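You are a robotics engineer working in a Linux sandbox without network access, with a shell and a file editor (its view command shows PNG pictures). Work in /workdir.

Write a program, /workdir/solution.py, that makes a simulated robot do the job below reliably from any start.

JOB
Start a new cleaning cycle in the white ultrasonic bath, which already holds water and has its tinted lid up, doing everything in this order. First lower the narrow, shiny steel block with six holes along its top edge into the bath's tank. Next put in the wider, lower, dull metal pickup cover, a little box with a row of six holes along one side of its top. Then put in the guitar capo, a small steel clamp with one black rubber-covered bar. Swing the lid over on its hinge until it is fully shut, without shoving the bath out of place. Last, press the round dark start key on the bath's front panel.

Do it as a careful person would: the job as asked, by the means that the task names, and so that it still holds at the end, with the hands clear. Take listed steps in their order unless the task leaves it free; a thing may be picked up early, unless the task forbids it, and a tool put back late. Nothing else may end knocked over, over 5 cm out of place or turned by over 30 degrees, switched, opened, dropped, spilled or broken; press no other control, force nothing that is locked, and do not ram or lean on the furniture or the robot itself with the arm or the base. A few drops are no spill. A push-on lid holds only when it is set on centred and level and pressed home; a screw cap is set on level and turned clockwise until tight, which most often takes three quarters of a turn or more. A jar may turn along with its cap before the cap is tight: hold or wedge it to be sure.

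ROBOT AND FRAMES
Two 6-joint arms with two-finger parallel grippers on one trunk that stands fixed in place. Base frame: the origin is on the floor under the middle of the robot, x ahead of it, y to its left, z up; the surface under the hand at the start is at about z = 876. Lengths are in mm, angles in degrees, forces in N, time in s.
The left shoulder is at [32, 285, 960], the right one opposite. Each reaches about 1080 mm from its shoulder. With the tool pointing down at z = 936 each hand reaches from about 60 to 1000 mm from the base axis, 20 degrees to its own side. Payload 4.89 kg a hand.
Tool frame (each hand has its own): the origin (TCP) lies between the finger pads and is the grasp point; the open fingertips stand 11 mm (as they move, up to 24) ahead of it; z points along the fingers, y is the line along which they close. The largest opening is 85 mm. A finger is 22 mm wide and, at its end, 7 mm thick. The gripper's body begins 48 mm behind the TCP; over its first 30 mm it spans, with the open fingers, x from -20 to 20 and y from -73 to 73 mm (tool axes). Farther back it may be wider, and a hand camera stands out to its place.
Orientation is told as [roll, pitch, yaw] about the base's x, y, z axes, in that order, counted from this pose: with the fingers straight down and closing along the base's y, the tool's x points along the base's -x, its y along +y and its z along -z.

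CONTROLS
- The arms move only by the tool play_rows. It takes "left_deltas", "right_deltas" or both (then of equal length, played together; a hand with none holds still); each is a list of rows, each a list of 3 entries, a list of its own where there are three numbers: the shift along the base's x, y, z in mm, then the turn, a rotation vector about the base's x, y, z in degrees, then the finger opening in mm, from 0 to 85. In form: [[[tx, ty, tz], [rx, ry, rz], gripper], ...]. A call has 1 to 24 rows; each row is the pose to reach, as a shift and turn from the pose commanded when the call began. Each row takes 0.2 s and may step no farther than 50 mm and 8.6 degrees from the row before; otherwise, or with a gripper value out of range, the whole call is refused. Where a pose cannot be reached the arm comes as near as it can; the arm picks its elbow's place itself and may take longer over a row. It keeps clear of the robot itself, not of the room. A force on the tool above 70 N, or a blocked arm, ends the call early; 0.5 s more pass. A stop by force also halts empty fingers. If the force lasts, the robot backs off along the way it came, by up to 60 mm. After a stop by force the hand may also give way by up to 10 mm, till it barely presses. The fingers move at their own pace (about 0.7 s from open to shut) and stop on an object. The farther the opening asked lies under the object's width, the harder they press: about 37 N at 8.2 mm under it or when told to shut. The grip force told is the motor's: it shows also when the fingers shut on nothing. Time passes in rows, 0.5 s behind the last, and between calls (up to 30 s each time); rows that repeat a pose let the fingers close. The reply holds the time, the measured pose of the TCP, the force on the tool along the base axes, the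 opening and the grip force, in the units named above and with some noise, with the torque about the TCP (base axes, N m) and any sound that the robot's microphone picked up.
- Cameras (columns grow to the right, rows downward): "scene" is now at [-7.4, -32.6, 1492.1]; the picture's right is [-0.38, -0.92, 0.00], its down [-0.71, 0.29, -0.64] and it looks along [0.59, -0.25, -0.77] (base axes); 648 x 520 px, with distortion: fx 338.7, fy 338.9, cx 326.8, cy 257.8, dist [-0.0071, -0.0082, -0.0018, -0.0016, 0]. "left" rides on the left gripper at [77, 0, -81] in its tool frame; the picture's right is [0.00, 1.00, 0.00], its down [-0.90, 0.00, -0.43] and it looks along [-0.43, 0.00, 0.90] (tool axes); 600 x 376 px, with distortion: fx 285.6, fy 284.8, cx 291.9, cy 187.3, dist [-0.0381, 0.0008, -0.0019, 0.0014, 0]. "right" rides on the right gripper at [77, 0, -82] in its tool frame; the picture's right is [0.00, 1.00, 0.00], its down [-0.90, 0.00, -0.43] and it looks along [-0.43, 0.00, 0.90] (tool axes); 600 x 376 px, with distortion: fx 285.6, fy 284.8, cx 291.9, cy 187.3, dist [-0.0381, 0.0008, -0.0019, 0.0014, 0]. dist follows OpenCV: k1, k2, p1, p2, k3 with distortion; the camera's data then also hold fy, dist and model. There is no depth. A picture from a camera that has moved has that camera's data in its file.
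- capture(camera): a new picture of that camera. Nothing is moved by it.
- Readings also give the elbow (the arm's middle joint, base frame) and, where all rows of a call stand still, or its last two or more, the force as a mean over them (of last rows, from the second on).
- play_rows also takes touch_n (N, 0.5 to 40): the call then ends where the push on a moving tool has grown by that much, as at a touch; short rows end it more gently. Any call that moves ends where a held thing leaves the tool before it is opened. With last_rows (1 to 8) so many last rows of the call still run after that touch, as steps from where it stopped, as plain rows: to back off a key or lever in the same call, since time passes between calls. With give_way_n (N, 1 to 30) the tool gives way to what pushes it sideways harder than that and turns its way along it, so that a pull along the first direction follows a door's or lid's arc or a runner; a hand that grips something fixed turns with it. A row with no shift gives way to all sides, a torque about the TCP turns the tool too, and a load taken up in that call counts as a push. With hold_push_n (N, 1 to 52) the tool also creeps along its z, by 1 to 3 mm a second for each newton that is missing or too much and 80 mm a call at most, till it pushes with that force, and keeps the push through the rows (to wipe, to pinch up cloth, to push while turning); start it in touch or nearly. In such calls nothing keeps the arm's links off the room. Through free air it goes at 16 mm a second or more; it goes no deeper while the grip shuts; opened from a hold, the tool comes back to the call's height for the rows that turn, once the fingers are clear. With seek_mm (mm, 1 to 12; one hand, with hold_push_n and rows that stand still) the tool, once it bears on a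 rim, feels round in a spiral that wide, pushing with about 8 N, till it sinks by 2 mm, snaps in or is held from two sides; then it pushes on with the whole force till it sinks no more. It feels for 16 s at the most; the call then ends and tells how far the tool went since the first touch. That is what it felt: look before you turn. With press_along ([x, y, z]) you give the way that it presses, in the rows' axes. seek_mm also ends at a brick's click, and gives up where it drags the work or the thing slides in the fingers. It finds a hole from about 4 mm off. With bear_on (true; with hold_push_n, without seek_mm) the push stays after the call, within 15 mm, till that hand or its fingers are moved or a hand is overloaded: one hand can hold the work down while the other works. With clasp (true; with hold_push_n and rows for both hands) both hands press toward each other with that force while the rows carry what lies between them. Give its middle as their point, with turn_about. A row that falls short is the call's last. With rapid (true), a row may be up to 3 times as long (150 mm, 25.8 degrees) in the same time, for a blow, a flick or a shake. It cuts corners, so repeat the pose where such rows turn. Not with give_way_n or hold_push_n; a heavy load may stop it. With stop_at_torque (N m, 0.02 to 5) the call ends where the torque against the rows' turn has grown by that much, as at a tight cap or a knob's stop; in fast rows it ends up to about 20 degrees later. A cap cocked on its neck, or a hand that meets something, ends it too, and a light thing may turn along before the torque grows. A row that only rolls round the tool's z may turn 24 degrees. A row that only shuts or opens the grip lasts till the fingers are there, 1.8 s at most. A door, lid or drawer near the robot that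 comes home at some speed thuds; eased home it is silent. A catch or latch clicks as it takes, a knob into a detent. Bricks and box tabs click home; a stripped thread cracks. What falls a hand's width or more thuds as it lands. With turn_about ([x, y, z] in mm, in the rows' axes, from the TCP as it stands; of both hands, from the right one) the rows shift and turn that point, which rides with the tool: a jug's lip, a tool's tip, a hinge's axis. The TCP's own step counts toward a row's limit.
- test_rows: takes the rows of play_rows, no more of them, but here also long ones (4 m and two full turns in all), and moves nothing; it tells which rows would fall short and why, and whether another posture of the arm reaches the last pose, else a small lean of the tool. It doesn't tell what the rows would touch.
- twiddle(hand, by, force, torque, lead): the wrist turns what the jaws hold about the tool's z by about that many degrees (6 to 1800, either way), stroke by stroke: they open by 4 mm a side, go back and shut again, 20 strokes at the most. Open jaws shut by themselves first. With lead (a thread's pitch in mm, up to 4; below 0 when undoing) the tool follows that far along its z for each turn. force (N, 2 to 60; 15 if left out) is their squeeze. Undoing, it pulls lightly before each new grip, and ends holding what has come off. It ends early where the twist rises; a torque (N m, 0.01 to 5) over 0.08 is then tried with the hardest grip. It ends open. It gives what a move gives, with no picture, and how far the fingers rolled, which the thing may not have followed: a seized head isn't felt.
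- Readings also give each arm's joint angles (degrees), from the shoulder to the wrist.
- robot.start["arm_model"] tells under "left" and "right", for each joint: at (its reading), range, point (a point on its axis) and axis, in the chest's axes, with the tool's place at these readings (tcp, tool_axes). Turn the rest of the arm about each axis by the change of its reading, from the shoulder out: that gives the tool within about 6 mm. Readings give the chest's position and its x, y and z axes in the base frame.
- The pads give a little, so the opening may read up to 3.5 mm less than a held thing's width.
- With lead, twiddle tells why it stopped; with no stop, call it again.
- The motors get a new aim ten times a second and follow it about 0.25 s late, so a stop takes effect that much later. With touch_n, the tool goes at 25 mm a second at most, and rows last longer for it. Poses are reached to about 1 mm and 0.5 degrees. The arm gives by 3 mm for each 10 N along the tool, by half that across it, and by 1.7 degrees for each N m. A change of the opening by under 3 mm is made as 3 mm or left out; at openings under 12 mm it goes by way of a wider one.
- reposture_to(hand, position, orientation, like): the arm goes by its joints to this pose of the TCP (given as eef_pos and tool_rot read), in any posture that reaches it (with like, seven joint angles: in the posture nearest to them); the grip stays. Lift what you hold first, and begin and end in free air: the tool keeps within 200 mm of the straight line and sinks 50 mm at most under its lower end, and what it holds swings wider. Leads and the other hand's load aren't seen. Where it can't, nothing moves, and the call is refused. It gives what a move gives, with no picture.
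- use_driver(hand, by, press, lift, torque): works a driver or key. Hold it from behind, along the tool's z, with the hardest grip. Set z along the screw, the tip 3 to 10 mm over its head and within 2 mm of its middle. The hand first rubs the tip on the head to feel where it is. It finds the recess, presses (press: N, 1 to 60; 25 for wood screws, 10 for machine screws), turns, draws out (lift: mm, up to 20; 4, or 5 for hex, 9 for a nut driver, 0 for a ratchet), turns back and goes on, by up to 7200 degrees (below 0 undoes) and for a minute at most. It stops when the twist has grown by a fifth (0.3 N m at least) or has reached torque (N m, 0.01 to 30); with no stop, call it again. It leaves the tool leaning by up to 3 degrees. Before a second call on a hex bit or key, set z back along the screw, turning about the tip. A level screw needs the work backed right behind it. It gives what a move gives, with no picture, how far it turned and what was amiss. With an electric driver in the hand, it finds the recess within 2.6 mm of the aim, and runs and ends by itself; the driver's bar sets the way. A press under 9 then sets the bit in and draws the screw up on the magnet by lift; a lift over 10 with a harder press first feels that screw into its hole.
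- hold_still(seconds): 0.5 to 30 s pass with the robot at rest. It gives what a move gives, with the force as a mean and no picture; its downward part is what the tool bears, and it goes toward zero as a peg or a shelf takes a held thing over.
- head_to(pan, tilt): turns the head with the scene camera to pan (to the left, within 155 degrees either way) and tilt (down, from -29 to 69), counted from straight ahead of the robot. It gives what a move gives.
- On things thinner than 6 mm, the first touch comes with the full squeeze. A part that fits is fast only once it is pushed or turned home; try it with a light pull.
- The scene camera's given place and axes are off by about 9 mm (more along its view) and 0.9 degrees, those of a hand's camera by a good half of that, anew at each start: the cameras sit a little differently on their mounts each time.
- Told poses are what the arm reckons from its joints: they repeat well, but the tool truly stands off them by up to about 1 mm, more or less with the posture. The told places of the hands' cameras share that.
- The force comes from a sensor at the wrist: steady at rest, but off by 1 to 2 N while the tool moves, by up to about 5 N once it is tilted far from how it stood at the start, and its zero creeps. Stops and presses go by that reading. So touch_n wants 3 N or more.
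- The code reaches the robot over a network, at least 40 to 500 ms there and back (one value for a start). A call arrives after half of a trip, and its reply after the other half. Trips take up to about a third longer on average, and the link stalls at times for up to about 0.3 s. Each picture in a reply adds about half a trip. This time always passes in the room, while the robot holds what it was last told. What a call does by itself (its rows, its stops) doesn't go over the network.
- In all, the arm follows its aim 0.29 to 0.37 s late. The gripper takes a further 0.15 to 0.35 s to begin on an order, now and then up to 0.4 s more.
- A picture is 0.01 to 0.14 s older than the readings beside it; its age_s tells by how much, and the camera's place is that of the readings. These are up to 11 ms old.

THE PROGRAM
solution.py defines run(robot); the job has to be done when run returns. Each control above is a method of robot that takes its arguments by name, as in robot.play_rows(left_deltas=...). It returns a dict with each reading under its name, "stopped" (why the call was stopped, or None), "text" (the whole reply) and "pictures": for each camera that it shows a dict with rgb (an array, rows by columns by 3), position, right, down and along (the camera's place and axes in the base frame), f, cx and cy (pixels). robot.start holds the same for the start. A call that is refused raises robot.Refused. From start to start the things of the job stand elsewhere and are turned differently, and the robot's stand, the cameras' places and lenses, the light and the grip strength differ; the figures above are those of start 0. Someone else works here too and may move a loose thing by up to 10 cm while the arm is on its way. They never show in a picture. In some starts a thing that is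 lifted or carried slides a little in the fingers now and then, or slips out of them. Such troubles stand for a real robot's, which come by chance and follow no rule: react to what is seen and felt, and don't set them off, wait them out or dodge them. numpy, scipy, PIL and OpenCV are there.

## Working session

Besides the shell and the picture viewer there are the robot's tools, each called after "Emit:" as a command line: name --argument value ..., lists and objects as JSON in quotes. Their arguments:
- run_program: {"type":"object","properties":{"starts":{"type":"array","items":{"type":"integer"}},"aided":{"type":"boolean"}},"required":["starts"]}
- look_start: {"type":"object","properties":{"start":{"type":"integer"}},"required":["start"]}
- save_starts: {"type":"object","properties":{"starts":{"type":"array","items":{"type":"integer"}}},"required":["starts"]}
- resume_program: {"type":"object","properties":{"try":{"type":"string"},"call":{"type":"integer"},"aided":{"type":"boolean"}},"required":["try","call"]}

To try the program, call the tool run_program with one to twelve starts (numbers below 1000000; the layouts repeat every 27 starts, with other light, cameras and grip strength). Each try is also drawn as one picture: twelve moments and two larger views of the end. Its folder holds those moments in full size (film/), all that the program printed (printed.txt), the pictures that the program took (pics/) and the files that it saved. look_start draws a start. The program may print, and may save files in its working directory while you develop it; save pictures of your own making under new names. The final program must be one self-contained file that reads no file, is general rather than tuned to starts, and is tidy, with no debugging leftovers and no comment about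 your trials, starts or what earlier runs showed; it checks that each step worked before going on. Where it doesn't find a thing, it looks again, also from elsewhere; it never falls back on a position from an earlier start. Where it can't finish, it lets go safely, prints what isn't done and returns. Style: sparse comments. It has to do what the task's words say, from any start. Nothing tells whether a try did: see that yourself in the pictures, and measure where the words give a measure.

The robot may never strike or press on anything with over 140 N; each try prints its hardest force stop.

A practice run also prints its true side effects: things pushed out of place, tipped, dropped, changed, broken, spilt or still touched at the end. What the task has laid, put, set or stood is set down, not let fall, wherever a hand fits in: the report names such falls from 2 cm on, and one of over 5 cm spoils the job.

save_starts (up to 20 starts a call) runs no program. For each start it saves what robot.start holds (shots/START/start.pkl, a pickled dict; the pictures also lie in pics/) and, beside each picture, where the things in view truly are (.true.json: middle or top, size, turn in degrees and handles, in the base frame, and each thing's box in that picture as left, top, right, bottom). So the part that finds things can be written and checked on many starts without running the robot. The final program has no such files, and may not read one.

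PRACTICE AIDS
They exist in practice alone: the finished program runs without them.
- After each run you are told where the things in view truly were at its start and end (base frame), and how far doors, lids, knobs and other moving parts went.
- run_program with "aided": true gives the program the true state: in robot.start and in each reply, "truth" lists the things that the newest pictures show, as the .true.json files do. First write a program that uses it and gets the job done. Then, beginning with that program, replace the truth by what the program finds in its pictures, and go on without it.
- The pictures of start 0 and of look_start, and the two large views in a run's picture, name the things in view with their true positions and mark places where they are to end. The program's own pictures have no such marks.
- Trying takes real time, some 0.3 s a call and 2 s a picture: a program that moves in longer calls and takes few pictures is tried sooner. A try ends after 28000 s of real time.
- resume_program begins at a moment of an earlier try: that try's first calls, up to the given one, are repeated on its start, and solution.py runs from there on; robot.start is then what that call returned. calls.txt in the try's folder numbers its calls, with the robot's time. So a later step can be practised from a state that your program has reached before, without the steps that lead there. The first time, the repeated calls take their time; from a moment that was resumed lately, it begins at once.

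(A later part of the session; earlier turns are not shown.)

View /tmp/b.jpg

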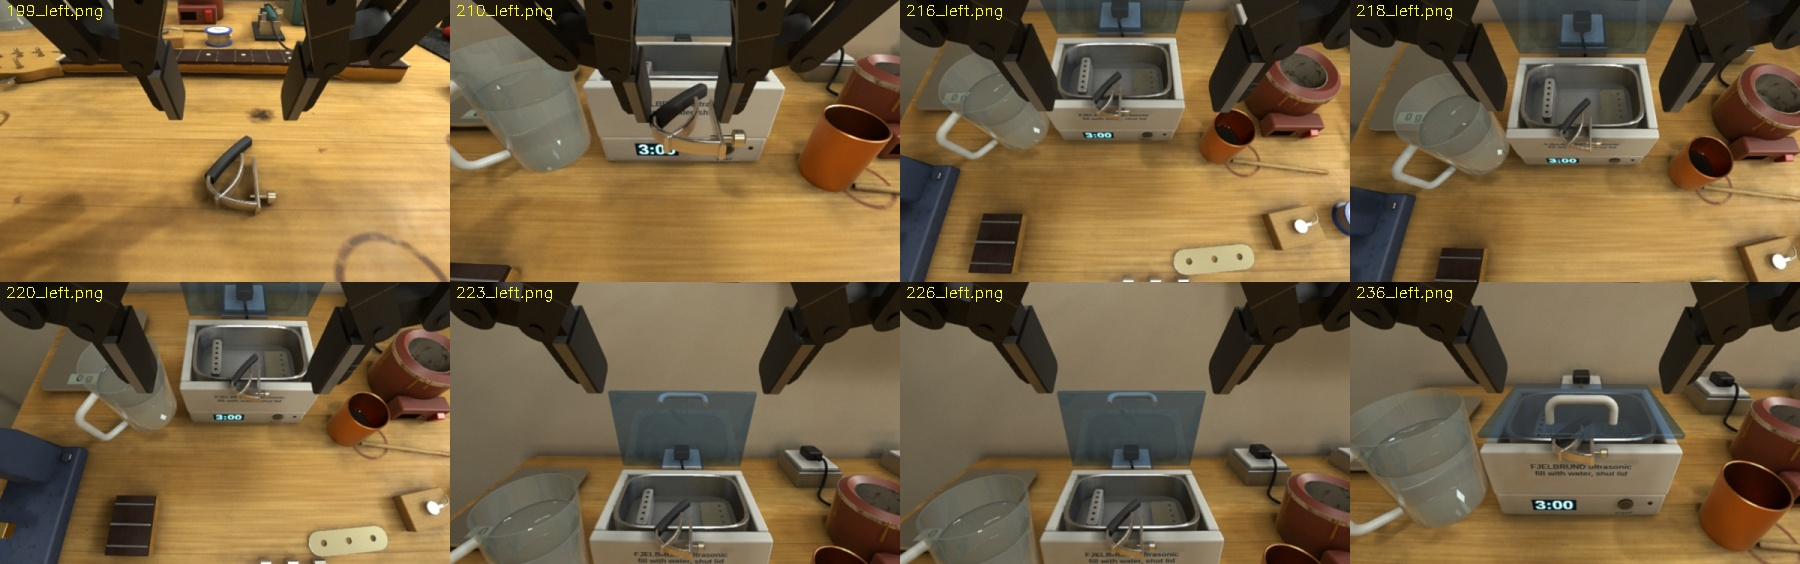

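View /tmp/tanks032.jpg

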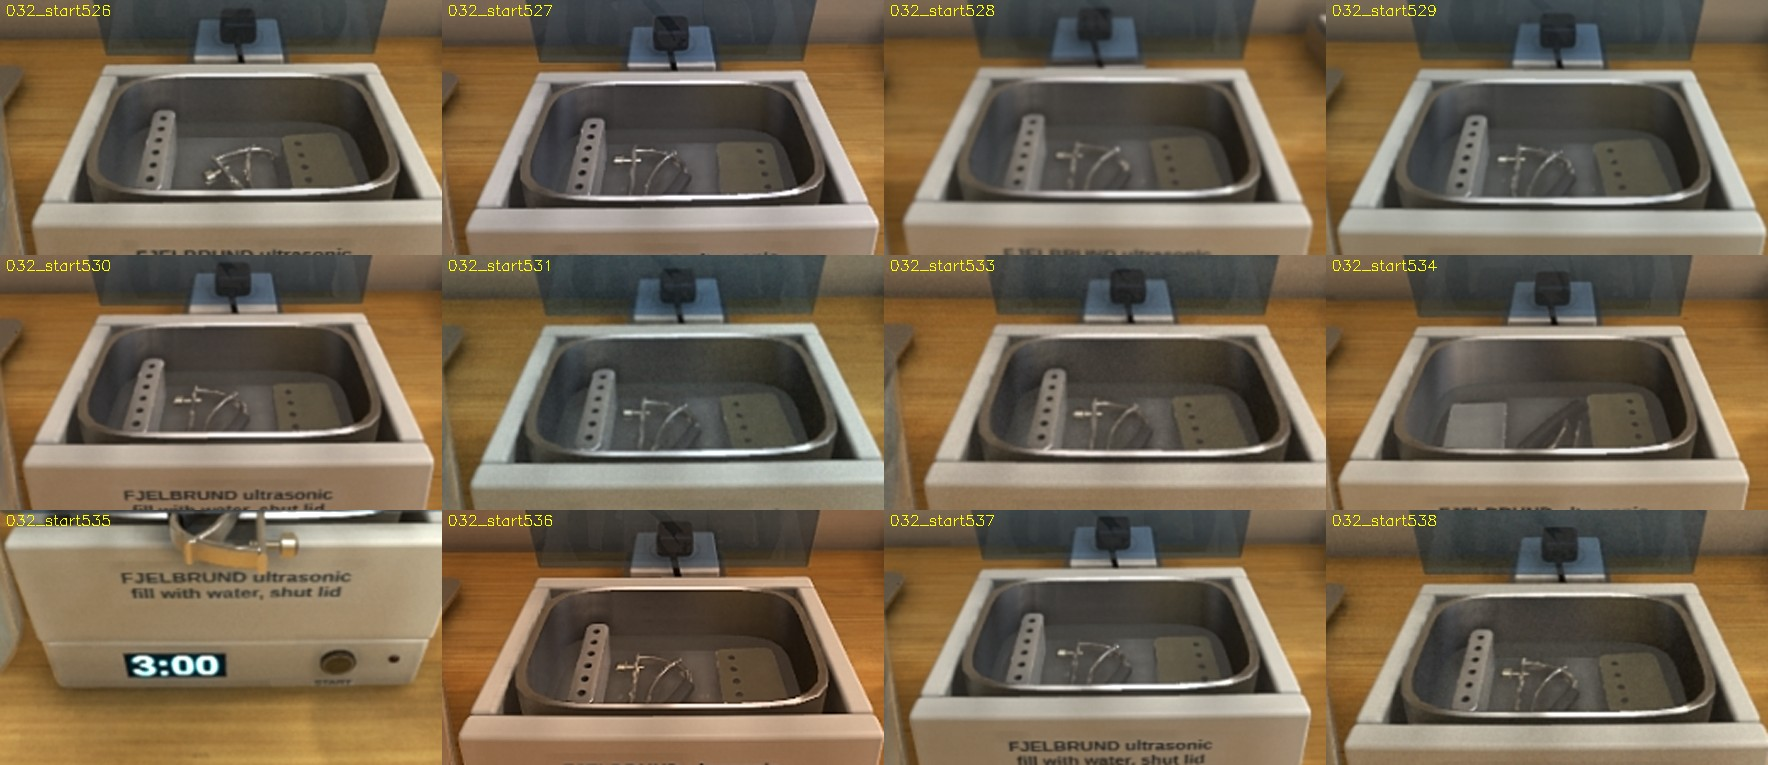

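```bash
cd /workdir && cmp solution.py dev/solution_032.py && echo same && wc -l src/*.py && cat mk.sh && cat src/a_head.py
```

```text
same
  134 src/a_head.py
  444 src/b_vision.py
  153 src/c_hand.py
  432 src/d_job.py
   93 src/z_dev.py
 1256 total
#!/bin/bash
cd /workdir
cat src/a_head.py src/b_vision.py src/c_hand.py src/d_job.py > dev/core.py
if [ "$1" = final ]; then cp dev/core.py solution.py; else cat dev/core.py src/z_dev.py > solution.py; fi
python -c "import ast;ast.parse(open('solution.py').read())" && wc -l solution.py
"""Loads the ultrasonic bath with the block, the pickup cover and the capo, shuts its lid and presses start.

Lengths are in mm and angles in degrees. A hand pose is (x, y, z, yaw, lean, roll); with lean the fingers
point ahead. The bath's frame stands on the bench under its middle, x toward its back and y to the left.
"""
import functools
import itertools
from dataclasses import dataclass, replace

import cv2
import numpy as np
from scipy import ndimage
from scipy.optimize import least_squares, minimize
from scipy.spatial import cKDTree
from scipy.spatial.transform import Rotation

BLOCK, COVER, CAPO = "steel block", "pickup cover", "capo"
SIZES = {BLOCK: (70, 14, 36), COVER: (70, 38, 18), CAPO: (74, 39, 10)}
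TOPPLED_SIZES = {BLOCK: [(70, 36, 14), (70, 14, 36)], COVER: [(70, 38, 18), (70, 18, 38)], CAPO: [(72, 10, 24)]}
HOLE_PITCH, COVER_HOLES_Y = 10.5, 9.3
# The capo from above, as strokes: a line and its width.
CAPO_STEEL = [
    ([(-35, -17.5), (9.5, -18.4)], 2.8),
    ([(-22, -14), (-22.5, -25)], 3.2),
    ([(-24.5, -27.7), (-21, -27.7)], 6),
    ([(-31, -17), (-30.3, -8), (-28.5, 0), (-25.5, 7), (-21.5, 12.5), (-16, 16), (-11, 17), (-9, 16.7)], 2.8),
    ([(-29, 9.5), (-25.5, 7), (-18, 0.3), (-10, -4.5), (0, -8), (8, -9), (14, -8.8)], 2.8)]
CAPO_RUBBER = [([(-5, 14.4), (14, 2), (32.8, -13.7)], 7.3)]
CAPO_LINES_Z = 7.0

BATH_HALF = (67.5, 95.0)
KEY = np.array([-70.0, -50.0, 25.7])
DISPLAY = np.array([-67.5, 30.0, 25.0])
HINGE = np.array([68.0, 0.0, 108.0])
TANK_FLOOR, TANK_RIM = 49.0, 105.0

NOMINAL_BENCH = 876.0
CAMERA_IN_TOOL = np.array([77.0, 0.0, -81.0])
UP = np.array([0.0, 0.0, 1.0])


class Trouble(Exception):
    pass


class Slip(Trouble):
    def __init__(self, name, place):
        super().__init__(f"the {name} slipped out of the fingers")
        self.name, self.place = name, place


# Geometry

def turn(vector):
    return Rotation.from_rotvec(np.radians(vector)).as_matrix()


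def about_z(angle):
    return turn([0, 0, angle])


def heading(vector):
    return float(np.degrees(np.arctan2(vector[1], vector[0])))


def wrap(angle, period=360):
    return (angle + period / 2) % period - period / 2


def attitude(yaw, lean, roll=0.0):
    return Rotation.from_euler("xyz", [roll, -lean, yaw], degrees=True).as_matrix() @ np.diag([-1.0, 1.0, -1.0])


def pose(point, yaw=0.0, lean=0.0):
    return np.array([*point, yaw, lean, 0.0], float)


def shifted(start, shift):
    return np.r_[start[:3] + shift, start[3:]]


def at_height(start, z):
    return np.r_[start[:2], z, start[3:]]


def tip_length(opening):
    return 23.7 - 57 * (1 - np.sqrt(1 - ((opening / 2 - 6) / 57) ** 2))


def heel(opening, lean):
    """From the TCP to the lowest edge of the fingertips, at zero yaw."""
    return attitude(0, lean) @ [11, 0, tip_length(opening)]


def level_grid(centre, half, step):
    ticks = np.arange(-half, half + step / 2, step)
    x, y = np.meshgrid(ticks, ticks)
    return np.stack([x, y, 0 * x], -1) + centre


def lying(yaw, flipped=False):
    return about_z(yaw) @ turn([180 * flipped, 0, 0])


@dataclass
class Part:
    name: str
    foot: np.ndarray
    yaw: float
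    size: tuple
    flipped: bool = False
    toppled: bool = False


@dataclass
class Bath:
    foot: np.ndarray
    yaw: float

    def point(self, local):
        return self.foot + local @ about_z(self.yaw).T

    def local(self, point):
        return (point[:3] - self.foot) @ about_z(self.yaw)

    def covers(self, point):
        return (np.abs(self.local(point)[:2]) < BATH_HALF).all()

    def top(self):
        points = self.point(level_grid(TANK_RIM * UP, 100, 5).reshape(-1, 3))
        return points[[self.covers(point) for point in points]]

    def pose(self, local, lean, yaw=0.0):
        return pose(self.point(local), self.yaw + yaw, lean)
```

```bash
cd /workdir && cat src/d_job.py
```

```text
# The job

STEREO = [(-25, -25), (20, 0), (-25, 25)]
SEARCH_SPOTS = [(max(x, 0.75 * abs(y) - 60), y) for x in (250, 490) for y in range(-950, 600, 235)]
TANK_ENDS = {BLOCK: 1, COVER: -1, CAPO: 0}


@dataclass
class Hold:
    """A part in the fingers; offset leads from the TCP to its foot, at zero yaw, while the hand leans so."""
    part: Part
    width: float
    lean: float
    offset: np.ndarray
    turn: float


class Job:
    def __init__(self, robot):
        self.robot, self.main, self.helper = robot, Hand(robot, "left"), Hand(robot, "right")
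        self.bench, self.seen, self.failed_grasps = NOMINAL_BENCH, {}, []
        self.before_grasp, self.dropped, self.toppled = {}, set(), set()
        self.vantages = itertools.cycle([(375, (0, 0)), (345, (40, 80)), (400, (20, 40))])
        self.bath = self.front_view = self.tank = self.lane = self.lane_views = self.at_tank = None

    def park(self, hand):
        rest = pose([360, hand.sign * 560, self.bench + 370])
        if np.abs(hand.pose - rest).max() > 10:
            hand.move(at_height(hand.pose, max(hand.pose[2], self.bench + 200)), rest)

    def take(self, hand):
        """Clears the other hand away and, the first time, calibrates this one's camera."""
        self.park(self.helper if hand is self.main else self.main)
        for y in (100, 0, 200) if hand is self.main else (430, 300, 150):
            if hand.mount is not None:
                break
            centre, views = np.array([425, hand.sign * y, self.bench]), []
            for dx, dy, z, yaw, lean in ((0, 0, 275, 0, 0), (-40, 60, 225, -70, 0), (60, -40, 205, 0, -30),
                                         (0, -60, 245, 70, 10), (-40, 20, 205, 10, 25)):
                stop = pose(centre + [dx, dy, z], yaw, lean)
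                if hand.reaches(stop):
                    hand.move(stop, stop)
                    views.append(hand.look())
            if len(views) > 3 and (result := calibrate(views, centre)):
                hand.mount = result[0]
                if hand is self.main:
                    self.bench = result[1]
                for view in views:
                    self.seen.update({part.name: part.foot for part in find_boxes([view], centre, 380)})
        if hand.mount is None:
            raise Trouble(f"the {hand.side} camera could not be calibrated")
        return hand

    def nearer_hand(self, spot):
        return self.main if spot[1] * self.main.sign > -330 else self.helper

    # The bath

    def search_bath(self, lid_up=True):
        hand = self.take(self.main)
        hand.opening = 85.0
        for y, yaw in ((150, 0), (250, 20), (0, -20), (-250, -20)):
            stop = pose([480, y * hand.sign, self.bench + 285], yaw * hand.sign, 35)
            if hand.reaches(*hand.route(stop)):
                hand.move(*hand.route(stop), stop)
                match, bath = find_bath(hand.look(), self.bench, lid_up)
                if match > 0.3:
                    self.bath = bath
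                    hand.move(*[bath.pose([-230, 0, 215], 25)] * 2)
                    self.front_view = hand.look()
                    if self.sight_bath(self.front_view, 0.5, lid_up):
                        return
        raise Trouble("the bath is not to be seen")

    def sight_bath(self, view, least, lid_up=True):
        match, bath = find_bath(view, self.bench, lid_up, self.bath)
        if match > least:
            self.bath = bath
        return match > least

    def overview(self):
        hand = self.take(self.main)
        hand.opening = 85.0
        stop = self.bath.pose([-120, 0, 280], 45)
        way = [self.bath.pose([-80, 0, 190], hand.pose[4])] if hand.pose[2] < self.bench + 190 else []
        hand.move(*way, stop, stop)
        return hand.look()

    def survey(self):
        """Finds the bath, notes how its tank looks, and picks the clearest lane toward it."""
        self.search_bath()
        view = self.overview()
        if not self.sight_bath(view, 0.7):
            raise Trouble("the open tank is not to be seen")
        self.tank = tank_shades(view, self.bath)
        views = self.main.views_over(self.bath.foot + [-340, 30, 0], 335, STEREO)
        if not views:
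            raise Trouble("the way to the bath is out of reach")
        clutter = Clutter(surface_points(views, self.bench), self.bench)
        lanes = [self.bath.foot + [[x, y, 0] for x in range(-460, -230, 10)]
                 for y in sorted(range(-80, 140, 5), key=abs)]
        lane = max(lanes, key=lambda lane: min(50, clutter.tree.query(lane, k=[10])[0].min()))
        height = max(self.bench + 60, *(clutter.tallest(point, 110) + 25 for point in lane))
        self.lane, self.lane_views = [np.r_[point[:2], height] for point in lane[[0, -1]]], views

    def least_lean(self, leans, route):
        for lean in leans:
            if self.main.reaches(*route(lean)):
                return lean
        raise Trouble("the bath is out of reach")

    def tank_lean(self):
        return self.least_lean(range(23, 38, 2), lambda lean: [self.bath.pose(point, lean) for point in (
            [-200, 0, 200], [8, 48, 172], [8, -20, 152], [12, -35, 85])])

    def tank_filled(self):
        """Whether something new has come into the tank."""
        view = self.overview()
        self.sight_bath(view, 0.7)
        shades = tank_shades(view, self.bath)
        filled = changed_share(self.tank, shades) > 0.055
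        if filled:
            self.tank = shades
        return filled

    # Finding and taking parts

    def find(self, name, views, spot, half):
        part = find_part(name, views, spot, half) if views else None
        if views and not part and name in self.toppled:
            earlier, former = self.before_grasp[name]
            part = find_toppled(name, views, np.r_[self.seen[name][:2], self.bench], self.lane_views + earlier, former)
        if part and not self.bath.covers(part.foot):
            self.seen[name] = part.foot
            return part
        return None

    def search(self, name):
        near = self.seen.get(name, np.array([400, -650] if name == CAPO else [250, 0]))
        height, offset = next(self.vantages)
        for count, spot in enumerate(sorted(SEARCH_SPOTS, key=lambda spot: np.linalg.norm(spot - near[:2]))):
            if count == 3 and name in self.dropped - self.toppled:
                return self.toppled.add(name)
            spot = np.array([*spot, self.bench])
            if self.find(name, self.take(self.nearer_hand(spot)).views_over(spot, height, [offset]), spot, 330):
                return
        raise Trouble(f"the {name} is not to be seen")

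    def inspect(self, name, hand):
        last = self.seen[name]
        spot = np.array([min(last[0], self.bath.foot[0] - 110), last[1], self.bench])
        views = self.take(hand).views_over(spot, 335, STEREO)
        part = self.find(name, views, spot, 200)
        if not part:
            self.search(name)
        elif np.linalg.norm((part.foot - last)[:2]) < 45:
            if name not in self.dropped:
                self.before_grasp[name] = views, part.foot
            return part, Clutter(np.vstack([surface_points(views, self.bench), self.bath.top()]), part.foot[2], part)
        return None, None

    def plan(self, hand, part, clutter, choices, leans):
        options = []
        for (rank, grip), reverse, lean in itertools.product(enumerate(choices), (False, True), leans):
            target = grasp_pose(part, grip, reverse, lean)
            room, headroom = clutter.room(target, grip.width + grip.play)
            failures = sum(np.linalg.norm((target - failed)[:2]) < 12 and abs(wrap(target[3] - failed[3], 180)) < 20
                           for failed in self.failed_grasps)
            if room > 2.5 and headroom > 6 and failures < 2:
                cost = 5 * rank + 15 * failures + 0.03 * abs(target[3]) + 0.1 * lean
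                options.append((cost - min(room, 12) - 0.6 * min(headroom, 20), target, (grip, reverse, lean)))
        for _, target, option in sorted(options, key=lambda option: option[0]):
            if hand.reaches(*hand.route(shifted(target, -6 * UP))):
                return option
        return None

    def sight_again(self, hand, part):
        close = find_part(part.name, [hand.look()], part.foot, 70)
        twist = close and wrap(close.yaw - part.yaw, 180 if part.name == BLOCK else 360)
        if not close or np.linalg.norm((close.foot - part.foot)[:2]) > 9 or abs(twist) > 9:
            raise Trouble(f"the {part.name} is not where it was")
        return replace(part, foot=np.r_[close.foot[:2], part.foot[2]], yaw=part.yaw + twist)

    def pick(self, hand, part, grip, reverse, lean):
        hand.opening = grip.width + grip.play
        above = shifted(grasp_pose(part, grip, reverse, lean), (55 if grip.width > 10 else 105) * UP)
        self.failed_grasps.append(above)
        hand.move(*hand.route(above), above)
        if not part.toppled:
            part = self.sight_again(hand, part)
        target = grasp_pose(part, grip, reverse, lean)
        hand.move(shifted(target, 50 * UP), speed=60)
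        touched = hand.feel(shifted(target, 5 * UP if grip.bite < 5 else 0))
        if grip.bite < 5 and not touched:
            hand.feel(shifted(target, -8 * UP), speed=6, touch=3)
            sunk = hand.pose[2] + heel(hand.opening, lean)[2] - part.foot[2]
            touched = sunk > 5.5
            if not touched:
                part = replace(part, foot=part.foot + sunk * UP)
                hand.move(shifted(target, sunk * UP), speed=30)
        if touched:
            raise Trouble(f"the fingers met something beside the {part.name}")
        hand.grip(0)
        if not hand.holds(grip.width):
            hand.grip(grip.width + grip.play)
            raise Trouble(f"the grip on the {part.name} missed")
        self.failed_grasps.pop()
        here = hand.pose
        offset = (part.foot - here[:3]) @ about_z(here[3])
        offset[1] = (part.foot - target[:3]) @ about_z(target[3])[:, 1]
        hand.held = Hold(part, grip.width, lean, offset, part.yaw - target[3])

    def lift(self, hand, clutter):
        part = hand.held.part
        rise = max(60, clutter.tallest(part.foot, 140) + 30 - part.foot[2])
        hand.move(*[shifted(hand.pose, z * UP) for z in (5, 15, 35, rise)], speed=130)

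    def free_spot(self, hand):
        middle = np.array([390.0, 0.0, self.bench])
        views = hand.views_over(middle, 335, STEREO)
        if not views:
            raise Trouble("the middle of the bench is out of reach")
        clutter = Clutter(surface_points(views, self.bench), self.bench)
        spots = (level_grid(np.zeros(3), 60, 10) * [1, 2, 1] + middle).reshape(-1, 3)
        room = np.minimum(clutter.tree.query(spots, k=[25])[0][:, 0], 130)
        return spots[np.argmax(room - 0.1 * np.linalg.norm(spots - middle, axis=1))]

    def set_down(self, hand, spot, yaws):
        """Draws the held part back to the bench's clear front strip, carries it to a spot and lets go at the touch."""
        held = hand.held
        for yaw in yaws:
            target = pose(spot - about_z(yaw) @ held.offset, yaw, held.lean)
            over = at_height(target, max(hand.pose[2], target[2] + 60))
            start = at_height(hand.pose, over[2])
            way = [start, np.r_[min(start[0], max(target[0], 430)), 0.75 * start[1:] + 0.25 * over[1:]], over]
            if hand.reaches(*way, target):
                break
        hand.move(*way, over, shifted(target, 25 * UP), speed=200)
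        if not hand.feel(shifted(target, 9 * UP), touch=3):
            hand.feel(shifted(target, -8 * UP), speed=8, touch=3)
        hand.release(16)
        self.seen[held.part.name] = spot
        hand.move(shifted(hand.pose, 40 * UP), speed=60)

    def fetch(self, name, lean):
        """Ends with the part in the main hand, held across and at the lean that the tank needs."""
        hand = None
        for _ in range(8):
            if name not in self.seen:
                self.search(name)
            hand = hand or self.nearer_hand(self.seen[name])
            part, clutter = self.inspect(name, hand)
            if not part:
                hand = None
            elif hand is self.main and (option := self.plan(hand, part, clutter, grips(part)[:1], [lean])):
                self.pick(hand, part, *option)
                return self.lift(hand, clutter)
            elif option := self.plan(hand, part, clutter, grips(part), (0, 8, 16, 24)):
                spot = self.free_spot(hand)
                self.pick(hand, part, *option)
                self.lift(hand, clutter)
                yaws = wrap(np.array([0, 180, 45, -45, 135, -135]) - hand.held.turn)
                self.set_down(hand, spot, sorted(yaws, key=abs))
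                hand = None
            else:
                hand = self.helper if hand is self.main else self.main
        raise Trouble(f"no way to take the {name}")

    # The steps

    def lower(self, name, slot):
        """Carries the held part down the lane and sets it on the tank's floor."""
        def foot_at(x, y, z):
            return self.bath.pose(np.array([x, y, z]) - held.offset, held.lean)

        hand, held = self.main, self.main.held
        x, _, z = self.bath.local(hand.pose) + held.offset
        way = [foot_at(*point[:2], max(point[2], z)) for point in map(self.bath.local, self.lane) if point[0] > x - 50]
        hand.move(*way, *[foot_at(-140, 0.3 * slot, 120)] * 2, speed=200)
        if not hand.holds(held.width):
            raise Trouble(f"the {name} has shifted in the fingers")
        if panel_match(hand.look(), self.front_view, self.bath) < 0.55:
            self.lane = None
            raise Trouble("the bath is not where it was")
        self.at_tank = name
        hand.move(foot_at(-110, 0.3 * slot, 118), *[foot_at(4, slot, 116)] * 2, foot_at(4, slot, 94), speed=130)
        for y, highest in ((slot, 12), (slot - 4, 22), (slot + 3, 22), (-8, 42)):
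            start = self.bath.local(hand.pose)[2] + held.offset[2]
            if not hand.feel(foot_at(4, y, start), foot_at(4, y, TANK_FLOOR + 9)):
                hand.feel(foot_at(4, y, TANK_FLOOR - 9), speed=8, touch=3)
            if self.bath.local(hand.pose)[2] + held.offset[2] - TANK_FLOOR < highest:
                return hand.release(5)
            hand.move(shifted(hand.pose, 7 * UP), speed=40)
        raise Trouble(f"the {name} did not go down into the tank")

    def make_room(self, name, lean):
        """Slides a wide part to the tank's end with shut fingers, which leaves the middle free for the capo."""
        def heel_at(y, z):
            return self.bath.pose(np.array([6, end * y, TANK_FLOOR + z]) - heel(0, lean), lean)

        hand, end = self.main, TANK_ENDS[name]
        hand.move(at_height(hand.pose, heel_at(0, 28)[2]), speed=40)
        hand.grip(0)
        blocked = hand.feel(heel_at(-24.5, 28), heel_at(-24.5, 6))
        height = hand.pose[2] - heel_at(0, 0)[2] + 1 if blocked else 6
        if height < 17:
            hand.move(heel_at(-24.5, height), speed=40)
            for touch in (5, 5, 5) if name == BLOCK else (3.5,):
                if not hand.feel(heel_at(19, height), speed=20, touch=touch):
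                    break
            hand.move(shifted(hand.pose, about_z(self.bath.yaw) @ [0, -6 * end, 6]), speed=40)

    def fell_in(self, name):
        spot = self.bath.point([-150, 0, 0])
        return not self.find(name, self.take(self.main).views_over(spot, 335, STEREO), spot, 200) and self.tank_filled()

    def load(self, name):
        if self.at_tank == name and self.fell_in(name):
            return print(f"The {name} lies in the tank.")
        if not self.lane:
            self.survey()
        hand, lean = self.main, self.tank_lean()
        self.fetch(name, lean)
        end, wide = TANK_ENDS[name], hand.held.width > 25
        self.lower(name, end * (13 if wide else 50) if end else 6.5)
        if end and wide:
            self.make_room(name, lean)
        hand.move(at_height(hand.pose, self.bench + TANK_RIM + 12 - heel(0, lean)[2]), speed=60)
        if not self.tank_filled():
            raise Trouble(f"the {name} does not show in the tank")

    def swing_lid(self, angle):
        """Draws the lid over by its right half, which keeps the wrist away from the bench's left end."""
        def heel_at(angle, radius, lean):
            point = HINGE + turn([0, angle, 0]) @ [-radius, -62, 0]
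            return self.bath.pose(point - about_z(yaw) @ heel(0, lean), lean, yaw)

        hand, yaw = self.main, -12
        lean = self.least_lean(range(45, 76, 3), lambda lean: [
            heel_at(angle - 10, 170, lean), heel_at(angle + 17, 160, lean), heel_at(angle + 19, 120, lean)])
        hand.grip(0)
        hand.move(heel_at(angle - 10, 165, lean), heel_at(angle + 14, 152, lean), heel_at(angle + 16, 120, lean),
                  speed=100)
        hand.move(*[heel_at(step, 118, lean) for step in np.linspace(angle + 6, 10, 9)], speed=40)
        hand.feel(heel_at(-2, 118, lean), speed=6, touch=3)
        hand.move(shifted(hand.pose, 35 * UP), speed=60)

    def shut_lid(self):
        hand, view = self.main, self.overview()
        if self.sight_bath(view, 0.5):
            match, angle = lid_angle(view, self.bath, np.arange(40, 104, 0.5))
            if match > 0.2:
                self.swing_lid(angle)
        hand.opening = 85.0
        hand.move(*[self.bath.pose([-110, 0, 200], 30)] * 2)
        view = hand.look()
        if not self.sight_bath(view, 0.4, False):
            self.search_bath(False)
            raise Trouble("the bath is not where it was")
        match, angle = lid_angle(view, self.bath, np.arange(-4, 40, 0.5))
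        if match < 0.62 or angle > 2:
            raise Trouble("the lid is not shut")

    def press_key(self):
        lean, yaw = 35, -12
        corner = about_z(yaw) @ attitude(0, lean) @ [-11, 5, tip_length(0)]

        def corner_at(depth):
            return self.bath.pose(KEY + [depth, 0, 0] - corner, lean, yaw)

        hand = self.take(self.main)
        hand.opening = 85.0
        hand.move(*[self.bath.pose([-160, -20, 150], 35)] * 2)
        if not self.sight_bath(hand.look(), 0.4, False):
            self.search_bath(False)
            raise Trouble("the bath is not where it was")
        hand.grip(0)
        hand.move(shifted(corner_at(-30), 40 * UP), corner_at(-25), speed=70)
        hand.play([corner_at(-25)] * 3)
        free, clicked, bottom = hand.read("wrist_force"), False, 6
        hand.feel(corner_at(-4), speed=12, touch=3)
        for depth in np.arange(self.bath.local(hand.pose)[0] - self.bath.local(corner_at(0))[0], 9, 0.6):
            hand.play([corner_at(depth)] * 3)
            push = (free - hand.read("wrist_force")) @ about_z(self.bath.yaw)[:, 0]
            if not clicked and "click" in hand.reading["text"]:
                clicked, bottom = True, depth + 2.3
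            if depth > bottom or push > (3.2 if clicked else 4.5):
                break
        hand.move(corner_at(-30), shifted(corner_at(-40), 60 * UP), self.bath.pose([-200, 0, 200], 30), speed=80)
        if not clicked:
            raise Trouble("the key did not click")

    def recover(self):
        """Brings both hands up into free air, and what they hold back onto the bench."""
        for hand in (self.main, self.helper):
            if hand.pose[2] < self.bench + 165:
                hand.move(at_height(hand.pose, self.bench + 170), speed=70)
            x, y, _ = self.bath.local(hand.pose) if self.bath else (-999, 0, 0)
            if x > -200 and abs(y) < 200:
                hand.move(shifted(hand.pose, about_z(self.bath.yaw) @ [-220 - x, 0, 0]), speed=120)
            if hand.held:
                self.set_down(hand, hand.held.part.foot, [wrap(hand.held.part.yaw - hand.held.turn)])

    def attempt(self, step, tries):
        for _ in range(tries):
            try:
                self.recover()
                step()
                return True
            except (Trouble, self.robot.Refused) as trouble:
                print(f"Trouble: {trouble}.")
                if isinstance(trouble, Slip):
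                    self.dropped.add(trouble.name)
                    self.seen[trouble.name] = trouble.place
        return False

    def leave(self):
        self.main.opening = self.helper.opening = 85.0
        self.park(self.main)
        self.park(self.helper)


def run(robot):
    job = Job(robot)
    steps = [(f"putting in the {name}", functools.partial(job.load, name), 10) for name in (BLOCK, COVER, CAPO)]
    steps += [("shutting the lid", job.shut_lid, 4), ("pressing the start key", job.press_key, 3)]
    while steps and job.attempt(*steps[0][1:]):
        steps.pop(0)
    job.attempt(job.leave, 3)
    print("Not done: " + ", ".join(step[0] for step in steps) + "." if steps else "Done.")
```

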